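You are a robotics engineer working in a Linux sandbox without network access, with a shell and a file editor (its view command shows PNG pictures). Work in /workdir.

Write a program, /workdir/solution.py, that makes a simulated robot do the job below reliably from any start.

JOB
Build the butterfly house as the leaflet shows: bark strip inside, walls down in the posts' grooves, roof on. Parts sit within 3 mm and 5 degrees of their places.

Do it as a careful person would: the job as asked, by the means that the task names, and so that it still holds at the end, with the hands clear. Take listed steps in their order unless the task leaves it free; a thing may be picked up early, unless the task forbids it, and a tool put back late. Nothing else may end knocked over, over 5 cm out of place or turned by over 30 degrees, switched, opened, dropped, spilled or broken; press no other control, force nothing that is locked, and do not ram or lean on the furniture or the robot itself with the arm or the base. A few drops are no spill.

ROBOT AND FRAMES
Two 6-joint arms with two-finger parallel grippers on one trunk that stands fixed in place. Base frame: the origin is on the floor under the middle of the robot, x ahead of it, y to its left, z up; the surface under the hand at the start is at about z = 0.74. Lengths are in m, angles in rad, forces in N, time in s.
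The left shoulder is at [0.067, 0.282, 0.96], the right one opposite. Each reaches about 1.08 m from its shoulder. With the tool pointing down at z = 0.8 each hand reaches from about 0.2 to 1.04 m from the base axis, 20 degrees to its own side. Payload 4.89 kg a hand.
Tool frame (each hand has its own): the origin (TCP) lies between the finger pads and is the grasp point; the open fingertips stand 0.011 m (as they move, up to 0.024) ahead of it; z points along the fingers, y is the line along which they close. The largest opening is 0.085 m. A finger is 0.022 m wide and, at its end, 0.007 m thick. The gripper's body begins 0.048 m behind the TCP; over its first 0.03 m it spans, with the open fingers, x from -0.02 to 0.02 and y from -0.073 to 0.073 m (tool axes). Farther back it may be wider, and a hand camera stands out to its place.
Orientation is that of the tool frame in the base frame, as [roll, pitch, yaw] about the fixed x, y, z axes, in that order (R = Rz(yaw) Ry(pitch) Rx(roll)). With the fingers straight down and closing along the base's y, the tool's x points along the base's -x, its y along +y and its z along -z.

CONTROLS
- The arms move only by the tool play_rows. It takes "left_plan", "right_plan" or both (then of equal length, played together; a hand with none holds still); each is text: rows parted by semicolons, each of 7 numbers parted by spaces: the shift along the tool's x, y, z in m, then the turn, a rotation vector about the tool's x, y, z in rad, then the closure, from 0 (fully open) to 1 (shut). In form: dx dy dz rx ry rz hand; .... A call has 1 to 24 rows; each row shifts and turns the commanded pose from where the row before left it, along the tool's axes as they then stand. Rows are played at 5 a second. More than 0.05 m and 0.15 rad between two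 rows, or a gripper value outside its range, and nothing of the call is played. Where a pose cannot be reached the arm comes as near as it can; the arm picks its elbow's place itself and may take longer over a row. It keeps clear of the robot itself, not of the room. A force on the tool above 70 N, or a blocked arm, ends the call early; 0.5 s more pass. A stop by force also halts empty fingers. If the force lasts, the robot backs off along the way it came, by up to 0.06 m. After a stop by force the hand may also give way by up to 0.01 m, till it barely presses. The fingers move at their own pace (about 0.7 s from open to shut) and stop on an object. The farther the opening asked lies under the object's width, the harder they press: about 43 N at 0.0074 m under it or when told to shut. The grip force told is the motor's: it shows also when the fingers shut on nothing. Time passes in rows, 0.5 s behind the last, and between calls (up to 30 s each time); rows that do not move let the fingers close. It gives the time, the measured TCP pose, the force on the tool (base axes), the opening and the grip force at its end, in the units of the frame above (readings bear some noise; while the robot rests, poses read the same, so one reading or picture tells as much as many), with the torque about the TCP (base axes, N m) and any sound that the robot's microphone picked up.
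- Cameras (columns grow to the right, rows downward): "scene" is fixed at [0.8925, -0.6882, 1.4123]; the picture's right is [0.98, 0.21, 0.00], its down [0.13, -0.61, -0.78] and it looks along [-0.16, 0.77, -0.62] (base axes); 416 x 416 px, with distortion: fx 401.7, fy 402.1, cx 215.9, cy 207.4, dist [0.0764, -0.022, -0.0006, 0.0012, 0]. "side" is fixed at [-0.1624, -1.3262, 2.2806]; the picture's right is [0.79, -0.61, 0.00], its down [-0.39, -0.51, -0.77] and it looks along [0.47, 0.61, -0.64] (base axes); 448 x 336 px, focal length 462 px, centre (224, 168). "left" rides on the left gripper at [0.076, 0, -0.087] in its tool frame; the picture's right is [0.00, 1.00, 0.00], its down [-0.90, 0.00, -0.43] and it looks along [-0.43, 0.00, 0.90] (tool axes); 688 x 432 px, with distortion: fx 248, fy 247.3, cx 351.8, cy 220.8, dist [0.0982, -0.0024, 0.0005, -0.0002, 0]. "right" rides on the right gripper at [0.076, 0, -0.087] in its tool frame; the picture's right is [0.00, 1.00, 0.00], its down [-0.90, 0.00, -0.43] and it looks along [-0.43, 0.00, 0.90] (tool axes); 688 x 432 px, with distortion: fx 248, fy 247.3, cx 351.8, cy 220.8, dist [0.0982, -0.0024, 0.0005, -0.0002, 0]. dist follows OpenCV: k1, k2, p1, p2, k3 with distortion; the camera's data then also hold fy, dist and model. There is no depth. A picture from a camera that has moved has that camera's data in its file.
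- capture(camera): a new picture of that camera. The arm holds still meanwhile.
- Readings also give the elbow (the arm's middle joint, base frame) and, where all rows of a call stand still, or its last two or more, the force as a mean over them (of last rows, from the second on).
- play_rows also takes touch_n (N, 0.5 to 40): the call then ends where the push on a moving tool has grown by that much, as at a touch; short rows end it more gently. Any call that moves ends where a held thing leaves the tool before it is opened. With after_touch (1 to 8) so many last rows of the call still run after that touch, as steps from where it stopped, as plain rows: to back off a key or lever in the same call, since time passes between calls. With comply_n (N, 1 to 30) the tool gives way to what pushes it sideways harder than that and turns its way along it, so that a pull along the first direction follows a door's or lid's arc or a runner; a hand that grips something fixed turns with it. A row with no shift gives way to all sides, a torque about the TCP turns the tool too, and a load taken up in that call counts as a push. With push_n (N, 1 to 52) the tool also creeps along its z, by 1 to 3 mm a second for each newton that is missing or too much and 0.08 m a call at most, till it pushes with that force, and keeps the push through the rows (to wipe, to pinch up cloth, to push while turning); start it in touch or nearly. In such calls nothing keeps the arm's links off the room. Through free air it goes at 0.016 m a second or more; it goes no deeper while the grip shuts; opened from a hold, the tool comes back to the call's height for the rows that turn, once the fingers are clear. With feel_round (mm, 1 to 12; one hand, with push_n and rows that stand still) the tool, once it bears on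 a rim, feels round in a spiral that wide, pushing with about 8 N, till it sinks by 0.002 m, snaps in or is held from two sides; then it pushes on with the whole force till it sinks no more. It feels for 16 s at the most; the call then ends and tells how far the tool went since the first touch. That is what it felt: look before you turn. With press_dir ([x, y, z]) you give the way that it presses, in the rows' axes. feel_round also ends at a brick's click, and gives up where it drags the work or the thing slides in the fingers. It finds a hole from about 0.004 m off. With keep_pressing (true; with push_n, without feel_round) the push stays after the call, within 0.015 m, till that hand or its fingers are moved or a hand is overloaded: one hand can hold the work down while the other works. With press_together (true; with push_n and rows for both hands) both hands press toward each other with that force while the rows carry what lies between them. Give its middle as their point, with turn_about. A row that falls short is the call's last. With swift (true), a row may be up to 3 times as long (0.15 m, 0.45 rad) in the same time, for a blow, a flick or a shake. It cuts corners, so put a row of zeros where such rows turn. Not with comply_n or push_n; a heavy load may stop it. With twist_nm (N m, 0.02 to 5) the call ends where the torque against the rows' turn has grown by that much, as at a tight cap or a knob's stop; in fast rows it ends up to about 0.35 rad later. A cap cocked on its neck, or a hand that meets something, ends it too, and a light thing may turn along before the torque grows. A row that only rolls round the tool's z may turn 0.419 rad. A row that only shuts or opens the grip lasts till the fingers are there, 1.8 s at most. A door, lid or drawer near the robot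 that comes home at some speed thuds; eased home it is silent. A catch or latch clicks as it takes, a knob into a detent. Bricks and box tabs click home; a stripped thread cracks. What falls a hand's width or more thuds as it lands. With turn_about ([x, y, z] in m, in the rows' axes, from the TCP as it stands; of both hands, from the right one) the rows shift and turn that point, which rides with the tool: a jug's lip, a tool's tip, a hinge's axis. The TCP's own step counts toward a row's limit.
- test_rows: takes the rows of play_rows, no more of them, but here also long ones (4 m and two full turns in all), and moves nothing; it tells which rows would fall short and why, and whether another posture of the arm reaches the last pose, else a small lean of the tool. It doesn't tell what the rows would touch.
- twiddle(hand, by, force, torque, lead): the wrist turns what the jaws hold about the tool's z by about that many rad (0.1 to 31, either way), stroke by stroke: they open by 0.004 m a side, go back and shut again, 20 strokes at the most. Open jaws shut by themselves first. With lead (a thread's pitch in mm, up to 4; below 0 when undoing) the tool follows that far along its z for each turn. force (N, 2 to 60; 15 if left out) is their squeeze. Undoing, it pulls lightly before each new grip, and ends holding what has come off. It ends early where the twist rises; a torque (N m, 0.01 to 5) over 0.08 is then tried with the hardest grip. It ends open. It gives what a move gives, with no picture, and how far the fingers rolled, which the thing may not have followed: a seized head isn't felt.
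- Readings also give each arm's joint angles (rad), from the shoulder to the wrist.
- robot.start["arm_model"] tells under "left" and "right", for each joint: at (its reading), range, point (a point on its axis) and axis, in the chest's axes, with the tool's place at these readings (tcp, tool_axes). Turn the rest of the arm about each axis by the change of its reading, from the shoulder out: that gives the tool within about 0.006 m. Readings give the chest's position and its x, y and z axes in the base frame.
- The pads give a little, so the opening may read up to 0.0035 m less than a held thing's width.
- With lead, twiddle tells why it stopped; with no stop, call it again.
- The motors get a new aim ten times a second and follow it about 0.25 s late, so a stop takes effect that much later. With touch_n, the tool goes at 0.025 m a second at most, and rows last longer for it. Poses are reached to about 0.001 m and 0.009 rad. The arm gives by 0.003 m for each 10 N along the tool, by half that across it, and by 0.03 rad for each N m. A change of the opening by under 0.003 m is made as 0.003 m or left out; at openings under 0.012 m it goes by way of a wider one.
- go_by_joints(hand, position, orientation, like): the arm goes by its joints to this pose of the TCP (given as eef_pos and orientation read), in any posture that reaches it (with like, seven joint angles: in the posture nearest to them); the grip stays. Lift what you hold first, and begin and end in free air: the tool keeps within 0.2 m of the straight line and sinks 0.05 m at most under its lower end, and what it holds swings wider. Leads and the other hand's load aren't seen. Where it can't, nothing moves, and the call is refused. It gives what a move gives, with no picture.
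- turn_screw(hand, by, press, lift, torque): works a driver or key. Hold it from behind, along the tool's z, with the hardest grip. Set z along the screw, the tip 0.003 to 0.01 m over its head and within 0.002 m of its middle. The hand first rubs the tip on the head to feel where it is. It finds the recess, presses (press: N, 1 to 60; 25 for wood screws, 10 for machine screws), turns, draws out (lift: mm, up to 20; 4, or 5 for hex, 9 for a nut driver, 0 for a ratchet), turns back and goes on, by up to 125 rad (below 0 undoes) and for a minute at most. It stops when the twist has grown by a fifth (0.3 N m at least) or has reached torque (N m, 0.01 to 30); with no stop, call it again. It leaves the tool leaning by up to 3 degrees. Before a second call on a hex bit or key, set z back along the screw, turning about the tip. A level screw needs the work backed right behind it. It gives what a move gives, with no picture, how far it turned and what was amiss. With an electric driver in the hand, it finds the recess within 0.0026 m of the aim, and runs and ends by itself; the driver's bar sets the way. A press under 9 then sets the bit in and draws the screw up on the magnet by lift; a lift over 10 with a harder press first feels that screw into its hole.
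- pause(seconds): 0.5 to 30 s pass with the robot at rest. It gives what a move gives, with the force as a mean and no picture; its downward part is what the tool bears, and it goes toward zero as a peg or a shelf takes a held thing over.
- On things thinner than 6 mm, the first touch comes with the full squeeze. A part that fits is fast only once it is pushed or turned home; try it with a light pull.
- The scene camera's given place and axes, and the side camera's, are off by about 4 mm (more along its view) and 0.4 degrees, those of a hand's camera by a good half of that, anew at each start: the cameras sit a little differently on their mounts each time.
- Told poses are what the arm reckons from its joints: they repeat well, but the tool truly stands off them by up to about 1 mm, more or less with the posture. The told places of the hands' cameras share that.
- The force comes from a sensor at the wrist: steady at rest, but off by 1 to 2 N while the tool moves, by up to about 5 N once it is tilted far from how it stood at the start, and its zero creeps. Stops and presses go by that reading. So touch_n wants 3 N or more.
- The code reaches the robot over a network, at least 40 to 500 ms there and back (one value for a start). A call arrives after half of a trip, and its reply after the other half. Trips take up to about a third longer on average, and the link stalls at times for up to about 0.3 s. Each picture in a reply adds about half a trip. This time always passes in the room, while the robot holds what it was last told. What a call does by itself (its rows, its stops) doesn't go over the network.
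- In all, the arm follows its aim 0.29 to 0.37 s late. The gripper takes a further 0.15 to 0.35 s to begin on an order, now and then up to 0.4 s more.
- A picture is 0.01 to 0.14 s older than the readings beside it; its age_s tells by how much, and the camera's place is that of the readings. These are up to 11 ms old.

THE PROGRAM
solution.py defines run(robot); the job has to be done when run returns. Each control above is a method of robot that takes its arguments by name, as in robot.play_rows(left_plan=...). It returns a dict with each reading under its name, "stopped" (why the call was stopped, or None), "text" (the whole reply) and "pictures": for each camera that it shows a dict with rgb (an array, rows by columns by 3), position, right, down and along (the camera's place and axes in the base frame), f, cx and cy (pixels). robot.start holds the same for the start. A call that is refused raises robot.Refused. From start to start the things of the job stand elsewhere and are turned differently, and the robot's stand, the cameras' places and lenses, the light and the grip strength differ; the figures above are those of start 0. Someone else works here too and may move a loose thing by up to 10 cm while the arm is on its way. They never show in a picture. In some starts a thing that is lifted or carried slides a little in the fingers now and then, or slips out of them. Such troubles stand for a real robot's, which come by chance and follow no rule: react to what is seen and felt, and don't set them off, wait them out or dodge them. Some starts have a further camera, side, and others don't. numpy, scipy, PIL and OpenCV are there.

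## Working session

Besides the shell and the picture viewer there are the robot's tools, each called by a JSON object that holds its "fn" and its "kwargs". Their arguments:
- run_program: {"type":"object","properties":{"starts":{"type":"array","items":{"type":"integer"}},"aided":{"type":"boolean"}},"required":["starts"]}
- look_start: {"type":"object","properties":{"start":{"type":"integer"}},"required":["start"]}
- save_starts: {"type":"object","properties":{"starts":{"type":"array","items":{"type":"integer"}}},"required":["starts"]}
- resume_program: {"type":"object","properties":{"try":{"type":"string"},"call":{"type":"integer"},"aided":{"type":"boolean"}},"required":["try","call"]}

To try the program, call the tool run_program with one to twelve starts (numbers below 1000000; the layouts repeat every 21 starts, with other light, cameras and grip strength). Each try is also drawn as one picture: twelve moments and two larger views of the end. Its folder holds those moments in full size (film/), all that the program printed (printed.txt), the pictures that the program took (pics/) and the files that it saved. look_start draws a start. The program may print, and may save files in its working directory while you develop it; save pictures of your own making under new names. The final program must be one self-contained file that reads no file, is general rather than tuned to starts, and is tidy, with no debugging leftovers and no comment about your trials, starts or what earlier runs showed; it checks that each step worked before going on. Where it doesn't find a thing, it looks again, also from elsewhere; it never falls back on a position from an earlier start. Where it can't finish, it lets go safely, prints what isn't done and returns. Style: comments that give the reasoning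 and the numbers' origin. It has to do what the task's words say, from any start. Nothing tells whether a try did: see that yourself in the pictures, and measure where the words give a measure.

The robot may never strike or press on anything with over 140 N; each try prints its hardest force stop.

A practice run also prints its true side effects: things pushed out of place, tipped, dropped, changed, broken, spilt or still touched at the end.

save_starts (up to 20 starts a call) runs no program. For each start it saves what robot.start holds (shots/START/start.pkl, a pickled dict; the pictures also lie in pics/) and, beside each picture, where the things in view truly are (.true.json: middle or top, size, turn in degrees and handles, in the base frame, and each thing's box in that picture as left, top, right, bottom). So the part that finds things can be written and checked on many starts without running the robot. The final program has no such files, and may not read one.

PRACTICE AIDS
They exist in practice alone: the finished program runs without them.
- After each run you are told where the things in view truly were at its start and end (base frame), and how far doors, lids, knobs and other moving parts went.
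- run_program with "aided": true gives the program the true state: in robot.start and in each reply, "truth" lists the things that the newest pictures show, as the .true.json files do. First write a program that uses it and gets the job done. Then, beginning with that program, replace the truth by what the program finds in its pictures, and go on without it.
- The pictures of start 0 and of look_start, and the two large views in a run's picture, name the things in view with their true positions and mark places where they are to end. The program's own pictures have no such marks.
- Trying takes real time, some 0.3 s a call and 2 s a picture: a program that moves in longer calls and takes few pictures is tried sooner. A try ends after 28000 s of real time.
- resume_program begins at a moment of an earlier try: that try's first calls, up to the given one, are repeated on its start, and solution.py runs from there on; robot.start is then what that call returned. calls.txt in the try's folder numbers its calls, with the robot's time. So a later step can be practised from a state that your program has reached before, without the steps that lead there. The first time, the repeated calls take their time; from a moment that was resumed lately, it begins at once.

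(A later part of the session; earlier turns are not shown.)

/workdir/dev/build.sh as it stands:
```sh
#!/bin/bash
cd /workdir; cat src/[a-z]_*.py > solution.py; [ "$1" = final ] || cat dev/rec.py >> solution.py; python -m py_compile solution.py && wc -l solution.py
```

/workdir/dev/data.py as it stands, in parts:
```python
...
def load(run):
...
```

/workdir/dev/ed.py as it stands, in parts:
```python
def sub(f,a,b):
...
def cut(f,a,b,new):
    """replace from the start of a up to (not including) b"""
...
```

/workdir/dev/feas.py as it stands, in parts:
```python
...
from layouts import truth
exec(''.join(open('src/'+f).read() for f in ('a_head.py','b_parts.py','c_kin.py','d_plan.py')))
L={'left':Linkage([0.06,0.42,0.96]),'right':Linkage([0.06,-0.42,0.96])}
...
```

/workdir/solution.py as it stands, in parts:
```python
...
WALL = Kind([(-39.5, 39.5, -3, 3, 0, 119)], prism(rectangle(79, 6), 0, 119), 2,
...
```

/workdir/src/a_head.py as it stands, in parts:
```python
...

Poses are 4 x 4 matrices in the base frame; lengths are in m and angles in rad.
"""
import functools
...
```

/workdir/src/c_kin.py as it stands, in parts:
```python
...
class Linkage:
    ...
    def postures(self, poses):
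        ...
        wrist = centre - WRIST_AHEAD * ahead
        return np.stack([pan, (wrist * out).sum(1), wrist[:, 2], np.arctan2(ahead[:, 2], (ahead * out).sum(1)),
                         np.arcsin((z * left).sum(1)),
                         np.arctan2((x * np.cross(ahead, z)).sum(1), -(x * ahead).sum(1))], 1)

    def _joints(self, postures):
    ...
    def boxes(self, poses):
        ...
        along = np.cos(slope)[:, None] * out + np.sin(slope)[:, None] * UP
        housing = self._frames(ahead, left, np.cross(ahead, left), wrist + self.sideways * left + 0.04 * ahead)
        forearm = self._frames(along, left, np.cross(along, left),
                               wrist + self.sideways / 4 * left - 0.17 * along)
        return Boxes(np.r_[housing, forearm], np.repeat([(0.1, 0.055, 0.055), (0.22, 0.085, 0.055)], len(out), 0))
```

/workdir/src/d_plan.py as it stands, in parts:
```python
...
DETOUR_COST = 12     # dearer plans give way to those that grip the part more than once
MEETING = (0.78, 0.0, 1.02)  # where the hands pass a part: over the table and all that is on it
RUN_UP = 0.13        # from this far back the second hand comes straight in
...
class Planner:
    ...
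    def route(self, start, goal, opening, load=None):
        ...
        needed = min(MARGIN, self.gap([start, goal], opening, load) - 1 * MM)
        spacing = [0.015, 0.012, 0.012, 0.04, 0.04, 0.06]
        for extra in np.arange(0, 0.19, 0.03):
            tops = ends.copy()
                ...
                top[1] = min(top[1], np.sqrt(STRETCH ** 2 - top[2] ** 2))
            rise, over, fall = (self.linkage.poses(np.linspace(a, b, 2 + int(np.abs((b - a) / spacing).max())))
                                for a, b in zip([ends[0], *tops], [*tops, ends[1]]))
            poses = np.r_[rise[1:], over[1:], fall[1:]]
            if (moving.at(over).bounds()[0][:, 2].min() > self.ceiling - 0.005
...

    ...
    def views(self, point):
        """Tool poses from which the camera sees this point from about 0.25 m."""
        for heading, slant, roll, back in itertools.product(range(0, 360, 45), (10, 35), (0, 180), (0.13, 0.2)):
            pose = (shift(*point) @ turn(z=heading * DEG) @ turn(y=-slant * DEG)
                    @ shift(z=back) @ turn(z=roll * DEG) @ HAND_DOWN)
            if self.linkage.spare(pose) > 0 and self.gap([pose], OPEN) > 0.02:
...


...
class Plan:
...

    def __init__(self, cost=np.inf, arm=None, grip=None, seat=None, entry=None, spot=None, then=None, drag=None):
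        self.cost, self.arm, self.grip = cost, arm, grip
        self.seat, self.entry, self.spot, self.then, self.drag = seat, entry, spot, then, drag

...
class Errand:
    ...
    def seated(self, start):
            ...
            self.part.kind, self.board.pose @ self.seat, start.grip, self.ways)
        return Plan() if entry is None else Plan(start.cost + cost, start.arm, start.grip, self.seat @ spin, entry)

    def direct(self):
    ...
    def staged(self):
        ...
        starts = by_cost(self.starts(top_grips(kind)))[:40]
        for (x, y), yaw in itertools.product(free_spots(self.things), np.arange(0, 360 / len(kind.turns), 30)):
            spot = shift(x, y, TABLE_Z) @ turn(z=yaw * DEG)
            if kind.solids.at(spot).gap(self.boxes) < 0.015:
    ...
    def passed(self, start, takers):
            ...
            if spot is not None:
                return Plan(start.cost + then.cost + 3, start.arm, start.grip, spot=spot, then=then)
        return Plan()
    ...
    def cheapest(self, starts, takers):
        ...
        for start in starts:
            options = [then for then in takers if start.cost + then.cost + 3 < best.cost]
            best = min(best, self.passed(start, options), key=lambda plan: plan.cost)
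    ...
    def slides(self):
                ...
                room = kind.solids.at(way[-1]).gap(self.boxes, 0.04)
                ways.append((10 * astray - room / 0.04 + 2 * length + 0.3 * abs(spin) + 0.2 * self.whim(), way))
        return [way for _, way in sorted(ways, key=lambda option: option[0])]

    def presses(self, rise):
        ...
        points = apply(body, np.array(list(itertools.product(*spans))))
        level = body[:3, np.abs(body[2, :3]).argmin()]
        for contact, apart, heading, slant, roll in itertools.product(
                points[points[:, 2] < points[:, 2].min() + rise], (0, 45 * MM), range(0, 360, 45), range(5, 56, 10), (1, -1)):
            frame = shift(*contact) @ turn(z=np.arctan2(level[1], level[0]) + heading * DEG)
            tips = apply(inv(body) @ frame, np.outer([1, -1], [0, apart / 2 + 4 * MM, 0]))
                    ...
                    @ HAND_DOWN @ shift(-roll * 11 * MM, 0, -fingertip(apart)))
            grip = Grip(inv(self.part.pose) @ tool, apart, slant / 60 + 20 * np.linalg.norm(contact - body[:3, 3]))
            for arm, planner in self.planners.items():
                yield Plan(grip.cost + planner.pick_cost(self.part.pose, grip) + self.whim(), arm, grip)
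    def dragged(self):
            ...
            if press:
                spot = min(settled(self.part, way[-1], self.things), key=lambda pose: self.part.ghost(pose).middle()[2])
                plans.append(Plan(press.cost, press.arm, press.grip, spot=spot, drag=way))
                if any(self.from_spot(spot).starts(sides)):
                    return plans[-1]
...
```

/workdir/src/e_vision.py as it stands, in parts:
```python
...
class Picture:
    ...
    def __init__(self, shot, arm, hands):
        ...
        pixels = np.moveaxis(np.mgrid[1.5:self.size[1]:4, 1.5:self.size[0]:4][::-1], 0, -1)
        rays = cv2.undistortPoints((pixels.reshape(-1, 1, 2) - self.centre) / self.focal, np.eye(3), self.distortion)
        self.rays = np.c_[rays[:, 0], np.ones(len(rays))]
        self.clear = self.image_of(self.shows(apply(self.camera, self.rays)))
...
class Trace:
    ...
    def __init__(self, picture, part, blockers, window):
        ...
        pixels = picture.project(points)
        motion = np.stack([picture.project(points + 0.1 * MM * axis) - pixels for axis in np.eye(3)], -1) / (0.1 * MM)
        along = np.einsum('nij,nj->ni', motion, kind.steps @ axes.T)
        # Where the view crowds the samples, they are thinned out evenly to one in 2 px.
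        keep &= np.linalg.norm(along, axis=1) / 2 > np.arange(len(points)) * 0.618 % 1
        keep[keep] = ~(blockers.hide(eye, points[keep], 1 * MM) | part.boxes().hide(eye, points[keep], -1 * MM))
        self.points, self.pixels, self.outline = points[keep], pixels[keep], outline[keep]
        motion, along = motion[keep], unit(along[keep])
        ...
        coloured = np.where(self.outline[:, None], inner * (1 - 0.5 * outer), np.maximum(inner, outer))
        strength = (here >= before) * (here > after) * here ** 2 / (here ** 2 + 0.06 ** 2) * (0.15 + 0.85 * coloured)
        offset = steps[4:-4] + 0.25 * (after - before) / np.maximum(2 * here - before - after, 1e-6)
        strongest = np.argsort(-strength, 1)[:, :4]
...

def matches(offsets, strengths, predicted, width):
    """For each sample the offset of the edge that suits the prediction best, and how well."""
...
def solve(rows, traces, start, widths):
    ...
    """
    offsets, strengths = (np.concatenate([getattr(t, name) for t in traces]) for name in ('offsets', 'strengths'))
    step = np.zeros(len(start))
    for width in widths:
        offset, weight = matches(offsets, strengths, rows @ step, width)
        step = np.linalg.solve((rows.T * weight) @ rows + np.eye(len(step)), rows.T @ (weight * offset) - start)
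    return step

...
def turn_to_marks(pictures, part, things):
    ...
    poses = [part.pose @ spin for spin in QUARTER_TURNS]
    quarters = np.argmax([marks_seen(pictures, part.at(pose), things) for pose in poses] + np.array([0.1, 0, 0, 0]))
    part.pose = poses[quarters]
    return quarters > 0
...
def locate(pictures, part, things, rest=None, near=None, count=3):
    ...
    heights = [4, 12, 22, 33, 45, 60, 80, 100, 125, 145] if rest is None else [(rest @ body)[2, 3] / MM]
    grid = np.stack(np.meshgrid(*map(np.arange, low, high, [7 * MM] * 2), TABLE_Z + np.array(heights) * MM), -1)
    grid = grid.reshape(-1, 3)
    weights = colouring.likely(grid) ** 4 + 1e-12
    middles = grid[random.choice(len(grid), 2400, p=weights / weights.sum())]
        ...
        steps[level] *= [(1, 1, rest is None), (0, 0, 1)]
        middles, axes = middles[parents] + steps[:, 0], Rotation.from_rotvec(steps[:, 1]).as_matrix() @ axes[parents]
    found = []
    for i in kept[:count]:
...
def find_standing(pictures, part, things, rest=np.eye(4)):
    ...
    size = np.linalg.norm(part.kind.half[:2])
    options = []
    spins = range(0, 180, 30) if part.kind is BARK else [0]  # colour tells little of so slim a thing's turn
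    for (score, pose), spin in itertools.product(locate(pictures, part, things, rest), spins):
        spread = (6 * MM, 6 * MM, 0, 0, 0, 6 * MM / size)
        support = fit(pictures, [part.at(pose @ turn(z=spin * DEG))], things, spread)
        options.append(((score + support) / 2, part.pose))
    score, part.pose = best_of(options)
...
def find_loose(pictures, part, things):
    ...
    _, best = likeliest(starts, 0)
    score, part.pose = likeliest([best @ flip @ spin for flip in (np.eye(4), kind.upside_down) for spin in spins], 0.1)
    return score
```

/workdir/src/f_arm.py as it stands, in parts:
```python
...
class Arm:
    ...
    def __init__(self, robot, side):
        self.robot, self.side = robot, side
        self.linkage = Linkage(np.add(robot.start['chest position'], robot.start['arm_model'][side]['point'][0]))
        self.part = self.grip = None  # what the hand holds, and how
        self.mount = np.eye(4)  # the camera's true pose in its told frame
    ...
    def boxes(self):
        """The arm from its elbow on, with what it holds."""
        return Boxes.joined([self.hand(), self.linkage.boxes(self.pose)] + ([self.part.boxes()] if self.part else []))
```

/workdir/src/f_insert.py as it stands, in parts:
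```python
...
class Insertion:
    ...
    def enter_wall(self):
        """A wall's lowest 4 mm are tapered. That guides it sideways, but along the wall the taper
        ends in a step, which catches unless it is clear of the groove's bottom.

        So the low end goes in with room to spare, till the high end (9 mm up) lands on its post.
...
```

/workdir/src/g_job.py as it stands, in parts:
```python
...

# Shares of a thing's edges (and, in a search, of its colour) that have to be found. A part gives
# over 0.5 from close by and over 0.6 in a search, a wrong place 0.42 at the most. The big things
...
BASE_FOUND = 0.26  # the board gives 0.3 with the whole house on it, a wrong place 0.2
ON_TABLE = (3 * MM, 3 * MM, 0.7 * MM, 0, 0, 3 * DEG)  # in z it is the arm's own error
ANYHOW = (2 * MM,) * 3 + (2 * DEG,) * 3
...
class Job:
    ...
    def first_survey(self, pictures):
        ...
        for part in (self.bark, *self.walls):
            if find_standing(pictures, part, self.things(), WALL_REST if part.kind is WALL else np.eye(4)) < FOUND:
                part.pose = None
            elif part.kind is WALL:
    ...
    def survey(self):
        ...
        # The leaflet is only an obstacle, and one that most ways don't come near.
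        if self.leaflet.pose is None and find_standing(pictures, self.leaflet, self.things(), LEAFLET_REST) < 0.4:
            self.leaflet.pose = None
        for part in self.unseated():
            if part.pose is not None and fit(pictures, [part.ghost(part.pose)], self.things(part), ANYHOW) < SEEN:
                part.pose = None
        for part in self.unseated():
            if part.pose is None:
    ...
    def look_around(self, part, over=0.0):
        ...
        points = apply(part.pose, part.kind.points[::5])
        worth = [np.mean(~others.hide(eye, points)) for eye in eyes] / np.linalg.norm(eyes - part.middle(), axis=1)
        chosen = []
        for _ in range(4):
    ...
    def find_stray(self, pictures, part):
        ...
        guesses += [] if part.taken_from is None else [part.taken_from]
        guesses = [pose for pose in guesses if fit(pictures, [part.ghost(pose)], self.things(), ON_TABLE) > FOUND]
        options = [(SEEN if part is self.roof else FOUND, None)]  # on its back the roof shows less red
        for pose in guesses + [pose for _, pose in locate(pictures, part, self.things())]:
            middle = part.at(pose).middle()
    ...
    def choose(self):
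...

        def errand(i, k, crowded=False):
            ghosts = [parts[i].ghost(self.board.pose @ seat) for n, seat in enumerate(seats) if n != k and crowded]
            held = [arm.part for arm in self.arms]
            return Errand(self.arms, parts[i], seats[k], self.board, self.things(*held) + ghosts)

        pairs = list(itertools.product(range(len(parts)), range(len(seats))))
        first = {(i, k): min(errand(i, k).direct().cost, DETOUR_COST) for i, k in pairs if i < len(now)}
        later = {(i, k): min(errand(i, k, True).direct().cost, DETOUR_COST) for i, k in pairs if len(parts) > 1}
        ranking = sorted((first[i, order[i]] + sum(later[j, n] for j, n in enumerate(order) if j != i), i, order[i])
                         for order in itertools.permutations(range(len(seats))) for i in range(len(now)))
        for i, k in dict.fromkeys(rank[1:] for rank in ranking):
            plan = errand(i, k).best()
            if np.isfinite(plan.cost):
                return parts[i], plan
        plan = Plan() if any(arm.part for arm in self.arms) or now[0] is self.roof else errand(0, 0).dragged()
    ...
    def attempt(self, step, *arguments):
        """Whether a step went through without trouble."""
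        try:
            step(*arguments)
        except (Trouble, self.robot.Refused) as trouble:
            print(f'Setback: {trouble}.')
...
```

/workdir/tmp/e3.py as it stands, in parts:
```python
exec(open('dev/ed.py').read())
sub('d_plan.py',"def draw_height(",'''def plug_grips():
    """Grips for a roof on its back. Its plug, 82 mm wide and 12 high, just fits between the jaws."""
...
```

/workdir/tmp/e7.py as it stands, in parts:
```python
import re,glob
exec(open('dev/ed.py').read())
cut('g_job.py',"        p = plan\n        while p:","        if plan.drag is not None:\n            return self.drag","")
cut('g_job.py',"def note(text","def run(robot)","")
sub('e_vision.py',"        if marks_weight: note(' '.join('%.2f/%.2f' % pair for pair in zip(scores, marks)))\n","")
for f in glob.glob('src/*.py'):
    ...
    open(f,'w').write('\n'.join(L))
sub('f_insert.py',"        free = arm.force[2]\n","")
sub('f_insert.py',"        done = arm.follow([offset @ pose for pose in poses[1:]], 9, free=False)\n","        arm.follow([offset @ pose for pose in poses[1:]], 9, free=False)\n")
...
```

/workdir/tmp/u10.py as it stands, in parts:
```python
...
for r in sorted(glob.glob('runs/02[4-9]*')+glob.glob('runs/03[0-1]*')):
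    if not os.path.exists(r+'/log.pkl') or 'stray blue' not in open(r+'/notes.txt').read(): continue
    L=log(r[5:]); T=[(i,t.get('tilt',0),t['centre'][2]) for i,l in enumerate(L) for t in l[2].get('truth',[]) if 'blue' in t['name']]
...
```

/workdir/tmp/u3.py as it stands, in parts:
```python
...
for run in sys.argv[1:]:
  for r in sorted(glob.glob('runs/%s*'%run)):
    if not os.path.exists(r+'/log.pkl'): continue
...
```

```bash
cd /workdir; cat > tmp/e8.py <<'E'
exec(open('dev/ed.py').read())
# ---- kinematics
sub('c_kin.py',"""        return np.stack([pan, (wrist * out).sum(1), wrist[:, 2], np.arctan2(ahead[:, 2], (ahead * out).sum(1)),
                         np.arcsin((z * left).sum(1)),
                         np.arctan2((x * np.cross(ahead, z)).sum(1), -(x * ahead).sum(1))], 1)
""","""        pitch = np.arctan2(ahead[:, 2], (ahead * out).sum(1))
        lean = np.arcsin((z * left).sum(1))
        roll = np.arctan2((x * np.cross(ahead, z)).sum(1), -(x * ahead).sum(1))
        return np.stack([pan, (wrist * out).sum(1), wrist[:, 2], pitch, lean, roll], 1)
""")
sub('c_kin.py',"""        housing = self._frames(ahead, left, np.cross(ahead, left), wrist + self.sideways * left + 0.04 * ahead)
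""","""        housing = self._frames(ahead, left, np.cross(ahead, left),
                               wrist + self.sideways * left + 0.04 * ahead)
""")
sub('c_kin.py',"""        return Boxes(np.r_[housing, forearm], np.repeat([(0.1, 0.055, 0.055), (0.22, 0.085, 0.055)], len(out), 0))
""","""        halves = [(0.1, 0.055, 0.055), (0.22, 0.085, 0.055)]  # ample for links about 0.1 thick
        return Boxes(np.r_[housing, forearm], np.repeat(halves, len(out), 0))
""")
# ---- planning
sub('d_plan.py',"""        spacing = [0.015, 0.012, 0.012, 0.04, 0.04, 0.06]
        for extra""","""        spacing = [0.015, 0.012, 0.012, 0.04, 0.04, 0.06]  # each moves the hand by about 12 mm

        def leg(a, b):
            return self.linkage.poses(np.linspace(a, b, 2 + int(np.abs((b - a) / spacing).max())))

        for extra""")
sub('d_plan.py',"""            rise, over, fall = (self.linkage.poses(np.linspace(a, b, 2 + int(np.abs((b - a) / spacing).max())))
                                for a, b in zip([ends[0], *tops], [*tops, ends[1]]))
""","""            rise, over, fall = leg(ends[0], tops[0]), leg(*tops), leg(tops[1], ends[1])
""")
sub('d_plan.py',"""        for heading, slant, roll, back in itertools.product(range(0, 360, 45), (10, 35), (0, 180), (0.13, 0.2)):
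""","""        for heading, slant, roll, back in itertools.product(
                range(0, 360, 45), (10, 35), (0, 180), (0.13, 0.2)):
""")
sub('d_plan.py',"""    def __init__(self, cost=np.inf, arm=None, grip=None, seat=None, entry=None, spot=None, then=None, drag=None):
""","""    def __init__(self, cost=np.inf, arm=None, grip=None, seat=None, entry=None,
                 spot=None, then=None, drag=None):
""")
sub('d_plan.py',"""        return Plan() if entry is None else Plan(start.cost + cost, start.arm, start.grip, self.seat @ spin, entry)
""","""        if entry is None:
            return Plan()
        return Plan(start.cost + cost, start.arm, start.grip, self.seat @ spin, entry)
""")
sub('d_plan.py',"""        for (x, y), yaw in itertools.product(free_spots(self.things), np.arange(0, 360 / len(kind.turns), 30)):
""","""        yaws = np.arange(0, 360 / len(kind.turns), 30)
        for (x, y), yaw in itertools.product(free_spots(self.things), yaws):
""")
sub('d_plan.py',"""                ways.append((10 * astray - room / 0.04 + 2 * length + 0.3 * abs(spin) + 0.2 * self.whim(), way))
""","""                cost = 10 * astray - room / 0.04 + 2 * length + 0.3 * abs(spin)
                ways.append((cost + 0.2 * self.whim(), way))
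""")
sub('d_plan.py',"""        level = body[:3, np.abs(body[2, :3]).argmin()]
""","""        points = points[points[:, 2] < points[:, 2].min() + rise]
        level = body[:3, np.abs(body[2, :3]).argmin()]
""")
sub('d_plan.py',"""                points[points[:, 2] < points[:, 2].min() + rise], (0, 45 * MM), range(0, 360, 45), range(5, 56, 10), (1, -1)):
""","""                points, (0, 45 * MM), range(0, 360, 45), range(5, 56, 10), (1, -1)):
""")
sub('d_plan.py',"""            grip = Grip(inv(self.part.pose) @ tool, apart, slant / 60 + 20 * np.linalg.norm(contact - body[:3, 3]))
""","""            cost = slant / 60 + 20 * np.linalg.norm(contact - body[:3, 3])
            grip = Grip(inv(self.part.pose) @ tool, apart, cost)
""")
sub('d_plan.py',"""                spot = min(settled(self.part, way[-1], self.things), key=lambda pose: self.part.ghost(pose).middle()[2])
""","""                spot = min(settled(self.part, way[-1], self.things),
                           key=lambda pose: self.part.ghost(pose).middle()[2])
""")
sub('d_plan.py',"""MEETING = (""","""PASS_COST = 3        # for each passing from hand to hand; an awkward grip costs about 1
MEETING = (""")
sub('d_plan.py',"return Plan(start.cost + then.cost + 3, start.arm,","return Plan(start.cost + then.cost + PASS_COST, start.arm,")
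sub('d_plan.py',"if start.cost + then.cost + 3 < best.cost]","if start.cost + then.cost + PASS_COST < best.cost]")
# ---- vision
sub('e_vision.py',"""        rays = cv2.undistortPoints((pixels.reshape(-1, 1, 2) - self.centre) / self.focal, np.eye(3), self.distortion)
""","""        distorted = (pixels.reshape(-1, 1, 2) - self.centre) / self.focal
        rays = cv2.undistortPoints(distorted, np.eye(3), self.distortion)
""")
sub('e_vision.py',"""        motion = np.stack([picture.project(points + 0.1 * MM * axis) - pixels for axis in np.eye(3)], -1) / (0.1 * MM)
""","""        nudge = 0.1 * MM
        motion = np.stack([picture.project(points + nudge * axis) - pixels for axis in np.eye(3)], -1) / nudge
""")
sub('e_vision.py',"""        keep[keep] = ~(blockers.hide(eye, points[keep], 1 * MM) | part.boxes().hide(eye, points[keep], -1 * MM))
""","""        keep[keep] = ~blockers.hide(eye, points[keep], 1 * MM)
        keep[keep] = ~part.boxes().hide(eye, points[keep], -1 * MM)
""")
sub('e_vision.py',"""        strength = (here >= before) * (here > after) * here ** 2 / (here ** 2 + 0.06 ** 2) * (0.15 + 0.85 * coloured)
""","""        # An edge is a peak of change; one of 0.06, a few times the grain, counts half.
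        peak = (here >= before) * (here > after) * here ** 2 / (here ** 2 + 0.06 ** 2)
        strength = peak * (0.15 + 0.85 * coloured)
""")
sub('e_vision.py',"""def matches(offsets""","""def edges_of(traces):
    return np.concatenate([t.offsets for t in traces]), np.concatenate([t.strengths for t in traces])


def matches(offsets""")
sub('e_vision.py',"""    offsets, strengths = (np.concatenate([getattr(t, name) for t in traces]) for name in ('offsets', 'strengths'))
    step = np.zeros""","""    offsets, strengths = edges_of(traces)
    step = np.zeros""")
sub('e_vision.py',"""        offsets, strengths = (np.concatenate([getattr(t, name) for t in traces]) for name in ('offsets', 'strengths'))
""","""        offsets, strengths = edges_of(traces)
""")
sub('e_vision.py',"""        step = np.linalg.solve((rows.T * weight) @ rows + np.eye(len(step)), rows.T @ (weight * offset) - start)
""","""        normal = (rows.T * weight) @ rows + np.eye(len(step))
        step = np.linalg.solve(normal, rows.T @ (weight * offset) - start)
""")
sub('e_vision.py',"""    quarters = np.argmax([marks_seen(pictures, part.at(pose), things) for pose in poses] + np.array([0.1, 0, 0, 0]))
""","""    scores = np.array([marks_seen(pictures, part.at(pose), things) for pose in poses])
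    quarters = np.argmax(scores + [0.1, 0, 0, 0])
""")
sub('e_vision.py',"""    grid = np.stack(np.meshgrid(*map(np.arange, low, high, [7 * MM] * 2), TABLE_Z + np.array(heights) * MM), -1)
    grid = grid.reshape(-1, 3)
""","""    xs, ys = (np.arange(a, b, 7 * MM) for a, b in zip(low, high))
    grid = np.stack(np.meshgrid(xs, ys, TABLE_Z + np.array(heights) * MM), -1).reshape(-1, 3)
""")
sub('e_vision.py',"""        middles, axes = middles[parents] + steps[:, 0], Rotation.from_rotvec(steps[:, 1]).as_matrix() @ axes[parents]
""","""        middles = middles[parents] + steps[:, 0]
        axes = Rotation.from_rotvec(steps[:, 1]).as_matrix() @ axes[parents]
""")
sub('e_vision.py',"""        options = []
        for pose in poses:
            support = fit(pictures, [part.at(pose)], things, [3 * MM] * 3 + [4 * DEG] * 3, shift(*part.middle()))
            upright = 0.5 * part.pose[2, 2]  # a fall seldom ends in a headstand
            options.append((support, marks_weight * (marks_seen(pictures, part, things) + upright), part.pose))
""","""        options, spread = [], [3 * MM] * 3 + [4 * DEG] * 3
        for pose in poses:
            support = fit(pictures, [part.at(pose)], things, spread, shift(*part.middle()))
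            upright = 0.5 * part.pose[2, 2]  # a fall seldom ends in a headstand
            marks = marks_seen(pictures, part, things) + upright
            options.append((support, marks_weight * marks, part.pose))
""")
sub('e_vision.py',"""    score, part.pose = likeliest([best @ flip @ spin for flip in (np.eye(4), kind.upside_down) for spin in spins], 0.1)
""","""    alike = [best @ flip @ spin for flip in (np.eye(4), kind.upside_down) for spin in spins]
    score, part.pose = likeliest(alike, 0.1)
""")
# ---- arm
sub('f_arm.py',"""        self.linkage = Linkage(np.add(robot.start['chest position'], robot.start['arm_model'][side]['point'][0]))
""","""        shoulder = robot.start['arm_model'][side]['point'][0]
        self.linkage = Linkage(np.add(robot.start['chest position'], shoulder))
""")
sub('f_arm.py',"""        return Boxes.joined([self.hand(), self.linkage.boxes(self.pose)] + ([self.part.boxes()] if self.part else []))
""","""        load = [self.part.boxes()] if self.part else []
        return Boxes.joined([self.hand(), self.linkage.boxes(self.pose), *load])
""")
sub('f_insert.py',"""        \"\"\"A wall's lowest 4 mm are tapered. That guides it sideways, but along the wall the taper
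        ends in a step, which catches unless it is clear of the groove's bottom.
""","""        \"\"\"A wall's foot is chamfered by about 1.3 mm. That guides it sideways, but along the wall
        the chamfer ends in a step, which catches unless it is clear of the groove's bottom.
""")
# ---- job
cut('g_job.py',"# Shares of a thing's edges","ON_TABLE = (","""# Shares of a thing's edges (and, in a search, of its colour) that have to be found. Stray edges
# make up 0.4 at the most for a slim part, so SEEN confirms a part at its known place. A search
# tries many places and has to do better; it goes on to the next place unless it is SURE.
SEEN, FOUND, SURE = 0.42, 0.52, 0.6
# Big things are unmistakable, but show less: they are half hidden, or seen before the cameras are
# calibrated. The whole house hides most of the board's colour.
BIG_SEEN, BASE_FOUND = 0.33, 0.26
# How far off a pose may be before a fit: three shifts, three turns.
""")
sub('g_job.py',"""            if find_standing(pictures, part, self.things(), WALL_REST if part.kind is WALL else np.eye(4)) < FOUND:
""","""            rest = WALL_REST if part.kind is WALL else np.eye(4)
            if find_standing(pictures, part, self.things(), rest) < FOUND:
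""")
sub('g_job.py',"""        if self.leaflet.pose is None and find_standing(pictures, self.leaflet, self.things(), LEAFLET_REST) < 0.4:
            self.leaflet.pose = None
        for part in self.unseated():
            if part.pose is not None and fit(pictures, [part.ghost(part.pose)], self.things(part), ANYHOW) < SEEN:
                part.pose = None
""","""        if self.leaflet.pose is None:
            if find_standing(pictures, self.leaflet, self.things(), LEAFLET_REST) < 0.4:
                self.leaflet.pose = None
        for part in self.unseated():
            if part.pose is None or fit(pictures, [part.ghost(part.pose)], self.things(part), ANYHOW) < SEEN:
                part.pose = None
""")
sub('g_job.py',"""        worth = [np.mean(~others.hide(eye, points)) for eye in eyes] / np.linalg.norm(eyes - part.middle(), axis=1)
""","""        in_view = [np.mean(~others.hide(eye, points)) for eye in eyes]
        worth = in_view / np.linalg.norm(eyes - part.middle(), axis=1)
""")
sub('g_job.py',"""        guesses = [pose for pose in guesses if fit(pictures, [part.ghost(pose)], self.things(), ON_TABLE) > FOUND]
""","""        guesses = [pose for pose in guesses
                   if fit(pictures, [part.ghost(pose)], self.things(), ON_TABLE) > FOUND]
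""")
cut('g_job.py',"        def errand(i, k, crowded","        for i, k in dict.fromkeys","""        def errand(i, k, crowded=False):
            \"\"\"Part i into seat k; if crowded, with all the other seats filled.\"\"\"
            filled = [seat for n, seat in enumerate(seats) if n != k and crowded]
            ghosts = [parts[i].ghost(self.board.pose @ seat) for seat in filled]
            held = [arm.part for arm in self.arms]
            return Errand(self.arms, parts[i], seats[k], self.board, self.things(*held) + ghosts)

        @functools.cache
        def cost(i, k, crowded):
            return min(errand(i, k, crowded).direct().cost, DETOUR_COST)

        ranking = sorted((sum(cost(j, k, j != i) for j, k in enumerate(order)), i, order[i])
                         for order in itertools.permutations(range(len(seats))) for i in range(len(now)))
""")
sub('g_job.py','''        """Whether a step went through without trouble."""
        try:
            step(*arguments)
        except (Trouble, self.robot.Refused) as trouble:''','''        """Whether a step went through. A fit or a plan with nothing to go on raises ValueError."""
        try:
            step(*arguments)
        except (Trouble, ValueError, self.robot.Refused) as trouble:''')
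sub('a_head.py',"""
Poses are 4 x 4""","""
Each step is checked by the jaws' opening, the force at the wrist or a picture. After any trouble
the table is surveyed anew: what was moved or fell is searched for, and a lying part is drawn
free if need be and passed from hand to hand till it is held by its top.

Poses are 4 x 4""")
E
python tmp/e8.py; dev/build.sh final; grep -n '.\{111,\}' solution.py | cut -c1-170; sed -n '/def choose/,/def carry_out/p' src/g_job.py
cat > tmp/equiv.py <<'E'
"""Feed the same recorded replies to two builds; their calls must agree."""
import sys,glob,pickle,io,contextlib,numpy as np
def play(files,L,limit):
    G={}; exec(''.join(open(f).read() for f in sorted(files)),G); G['NOTE']=lambda t:None
    out=[]
    class End(BaseException): pass
    class R:
        Refused=KeyError; start=L[0][2]
        def __getattr__(s,name):
            def call(**kw):
                out.append((name,kw)); i=len(out)
                if i>=min(len(L),limit) or L[i][0]!=name or set(L[i][1])!=set(kw): raise End
                return L[i][2]
            return call
    try:
        with contextlib.redirect_stdout(io.StringIO()): G['run'](R())
    except End: pass
    return out
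for r in sys.argv[1:]:
    L=pickle.load(open(glob.glob('runs/%s*'%r)[0]+'/log.pkl','rb'))
    a=play(glob.glob('tmp/src_dev/[a-z]_*.py'),L,9999); b=play(['solution.py'],L,9999)
    same=[x==y for x,y in zip(a,b)]; rec=[x==(l[0],l[1]) for x,l in zip(b,L[1:])]
    print(r,len(L),len(a),len(b),'differ',same.count(False),same.index(False) if False in same else '','vs record',rec.count(False),rec.index(False) if False in rec else '',flush=True)
E
time python tmp/equiv.py 032_start50 032_start52 032_start53 032_start56
```

```text
2002 solution.py
    def choose(self):
        """The next part, and a plan for it such that the others of its sort find seats in reach too."""
        waiting = self.unseated()
        step = [part for step in self.steps for part in step if waiting[0] in step and part in waiting]
        now = [part for part in step if part.base is None] or step  # first what is in a hand or astray
        parts = now + [part for part in waiting if part.seats is now[0].seats and part not in now]
        seats = self.free_seats(now[0])

        def errand(i, k, crowded=False):
            """Part i into seat k; if crowded, with all the other seats filled."""
            filled = [seat for n, seat in enumerate(seats) if n != k and crowded]
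            ghosts = [parts[i].ghost(self.board.pose @ seat) for seat in filled]
            held = [arm.part for arm in self.arms]
            return Errand(self.arms, parts[i], seats[k], self.board, self.things(*held) + ghosts)

        @functools.cache
        def cost(i, k, crowded):
            return min(errand(i, k, crowded).direct().cost, DETOUR_COST)

        ranking = sorted((sum(cost(j, k, j != i) for j, k in enumerate(order)), i, order[i])
                         for order in itertools.permutations(range(len(seats))) for i in range(len(now)))
        for i, k in dict.fromkeys(rank[1:] for rank in ranking):
            plan = errand(i, k).best()
            if np.isfinite(plan.cost):
                return parts[i], plan
        plan = Plan() if any(arm.part for arm in self.arms) or now[0] is self.roof else errand(0, 0).dragged()
        if np.isinf(plan.cost):
            raise Trouble(f'no grip on the {now[0].name} is in reach')
        return now[0], plan

    def carry_out(self, part, plan):
032_start50 242 169 53 differ 7 45 vs record 19 27
032_start52 304 180 180 differ 0  vs record 104 26
032_start53 268 167 167 differ 0  vs record 97 26
032_start56 387 55 55 differ 0  vs record 18 31
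real	5m11.702s
user	6m54.345s
sys	0m6.025s
```

```bash
cd /workdir; cat > tmp/equiv2.py <<'E'
import sys; sys.argv=sys.argv[:1]
exec(open('tmp/equiv.py').read())
L=pickle.load(open(glob.glob('runs/032_start50*')[0]+'/log.pkl','rb'))
a=play(glob.glob('tmp/src_dev/[a-z]_*.py'),L,48); b=play(['solution.py'],L,48)
def rows(kw): return np.array([r.split() for k in kw if k.endswith('plan') for r in kw[k].split(';')],float)
for i in range(24,47):
    if a[i][0]!='play_rows': continue
    A,B,C=rows(a[i][1]),rows(b[i][1]),rows(L[i+1][1])
    print(i,A.shape,B.shape,C.shape,np.abs(A.sum(0)-B.sum(0)).max().round(5),np.abs(A.sum(0)-C.sum(0)).max().round(5))
E
python tmp/equiv2.py; head -5 runs/032_start50/notes.txt | cut -c1-200
```

```text
25 (24, 7) (24, 7) (24, 7) 0.0 0.0
26 (2, 7) (2, 7) (2, 7) 0.0 0.0
27 (23, 7) (23, 7) (23, 7) 0.0 0.0
29 (2, 7) (2, 7) (2, 7) 0.0 0.0
30 (10, 7) (10, 7) (9, 7) 0.0 0.74118
31 (3, 7) (3, 7) (3, 7) 0.0 0.0
32 (2, 7) (2, 7) (2, 7) 0.0 0.0
33 (2, 7) (2, 7) (2, 7) 0.0 0.0
34 (3, 7) (3, 7) (3, 7) 0.0 0.0
35 (16, 7) (16, 7) (16, 7) 0.0 0.0
37 (3, 7) (3, 7) (3, 7) 0.0 0.0
38 (11, 7) (11, 7) (11, 7) 0.0 0.0
39 (14, 7) (14, 7) (14, 7) 0.0 0.0
40 (10, 7) (10, 7) (10, 7) 0.0 0.0
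41 (2, 7) (2, 7) (2, 7) 0.0 0.0
42 (5, 7) (5, 7) (5, 7) 0.0 0.0
43 (2, 7) (2, 7) (2, 7) 0.0 0.0
45 (24, 7) (24, 7) (24, 7) 0.05226 0.0
46 (4, 7) (5, 7) (4, 7) 0.04102 0.0

survey@0; roof 0.70; floor board 0.65; wall holder 0.53; post holder 0.55; bark s 0.75; blue w 0.74; green  0.75; green  0.74; yellow 0.72; leafle 0.54; 
bark strip left cost 0.0 w 12 z [ 0.26  0.   -0.97] [1. 1.]@25; bark st 0.77 [-0.1 -0.0 -0.2 -0.2 -0.2 -0.5]; w 0.9; held 0.72 [-0.5 -0.7 -0.5 -0.1 -0.3 0.3]; floor b 0.87 [-0.2 0.1 0.6 0.0 0.0 -0.0];
post 2 left cost 0.0 w 24 z [ 0.    0.26 -0.97] [-1. -1.]@45; post ho 0.81 [0.4 -0.5 0.4 0.0 0.0 0.0]; w 0.9; held 0.80 [-0.5 0.6 -0.3 0.0 0.1 0.0]; floor b 0.76 [0.5 0.1 -0.3 0.0 0.0 -0.0]; touch 1 e
post 1 left cost 0.0 w 24 z [-0.   -0.26 -0.97] [-1. -1.]@64; post ho 0.82 [-0.3 -0.4 0.4 0.0 0.0 -0.1]; w 0.4; held 0.76 [0.4 0.8 0.4 0.3 0.4 -0.2]; floor b 0.75 [-0.3 -0.7 -0.2 0.0 0.0 0.1]; touch 1
```

```bash
cd /workdir; cat > tmp/unused.py <<'E'
import ast,re,collections,builtins,symtable
src=open('solution.py').read(); T=ast.parse(src)
words=collections.Counter(n.id if isinstance(n,ast.Name) else n.attr for n in ast.walk(T) if isinstance(n,(ast.Name,ast.Attribute)) and isinstance(n.ctx,ast.Load))
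for n in ast.walk(T):
    if isinstance(n,(ast.FunctionDef,ast.ClassDef)) and not words[n.name] and not n.name.startswith('__'): print('unused def',n.name)
    if isinstance(n,ast.Attribute) and isinstance(n.ctx,ast.Store) and not words[n.attr]: print('unused attr',n.attr,n.lineno)
    if isinstance(n,ast.FunctionDef):
        loads={m.id for m in ast.walk(n) if isinstance(m,ast.Name) and isinstance(m.ctx,ast.Load)}
        st={m.id for m in ast.walk(n) if isinstance(m,ast.Name) and isinstance(m.ctx,ast.Store)}|{a.arg for a in n.args.args}
        for v in st-loads-{'_','self'}: print('unused local',n.name,v)
top=symtable.symtable(src,'s','exec'); G={s.get_name() for s in top.get_symbols() if s.is_assigned() or s.is_imported() or s.is_namespace()}
for g in G:
    if not words[g]: print('unused global',g)
def walk(t):
    for s in t.get_symbols():
        if s.is_global() and s.is_referenced() and s.get_name() not in G and not hasattr(builtins,s.get_name()): print('UNDEFINED',t.get_name(),s.get_name())
    for c in t.get_children(): walk(c)
walk(top)
E
python tmp/unused.py; grep -n -i -E "start [0-9]|trial|earlier run|debug|open\(|truth" solution.py; grep -n -B2 -A1 '^# ------' solution.py | grep -v '^--' | head -50; tail -12 solution.py
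```

```text
34-
35-
36:# ----------------------------------------------------------------------------- geometry
37-
145-    return np.where((0 < enter) & (enter < leave), enter, np.inf)
146-
147:# ----------------------------------------------------------------------------- the kit
148-
291-
292-
293:# ----------------------------------------------------------------------------- the arm's shape
294-
395-
396-
397:# ----------------------------------------------------------------------------- planning
398-
810-        return plans[0] if plans else Plan()
811-
812:# ----------------------------------------------------------------------------- pictures
813-
1243-
1244-
1245:# ----------------------------------------------------------------------------- driving an arm
1246-
1368-
1369-
1370:# ----------------------------------------------------------------------------- going in
1371-
1478-
1479-
1480:# ----------------------------------------------------------------------------- the job
1481-
            if arm.part:
                self.attempt(self.lay_down, arm)
        for arm in self.arms:
            self.attempt(self.park, arm)


def run(robot):
    job = Job(robot)
    job.build()
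    job.finish()
    left = ', '.join(part.name for part in job.unseated())
    print(f'Not done, still to go in: {left}.' if left else 'The butterfly house is built.')
```

```bash
cd /workdir; sed -i '1i\\' src/b_parts.py src/e_vision.py; dev/build.sh final; sed -n 144,149p solution.py; sed -n 810,815p solution.py; cp solution.py tmp/final_v1.py; md5sum solution.py
```

```text
2004 solution.py
    enter, leave = np.maximum.reduce(np.minimum(a, b)), np.minimum.reduce(np.maximum(a, b))
    return np.where((0 < enter) & (enter < leave), enter, np.inf)


# ----------------------------------------------------------------------------- the kit

                    return plans[-1]
        return plans[0] if plans else Plan()


# ----------------------------------------------------------------------------- pictures

de9b88010d7835105853c066c711e517  solution.py
```

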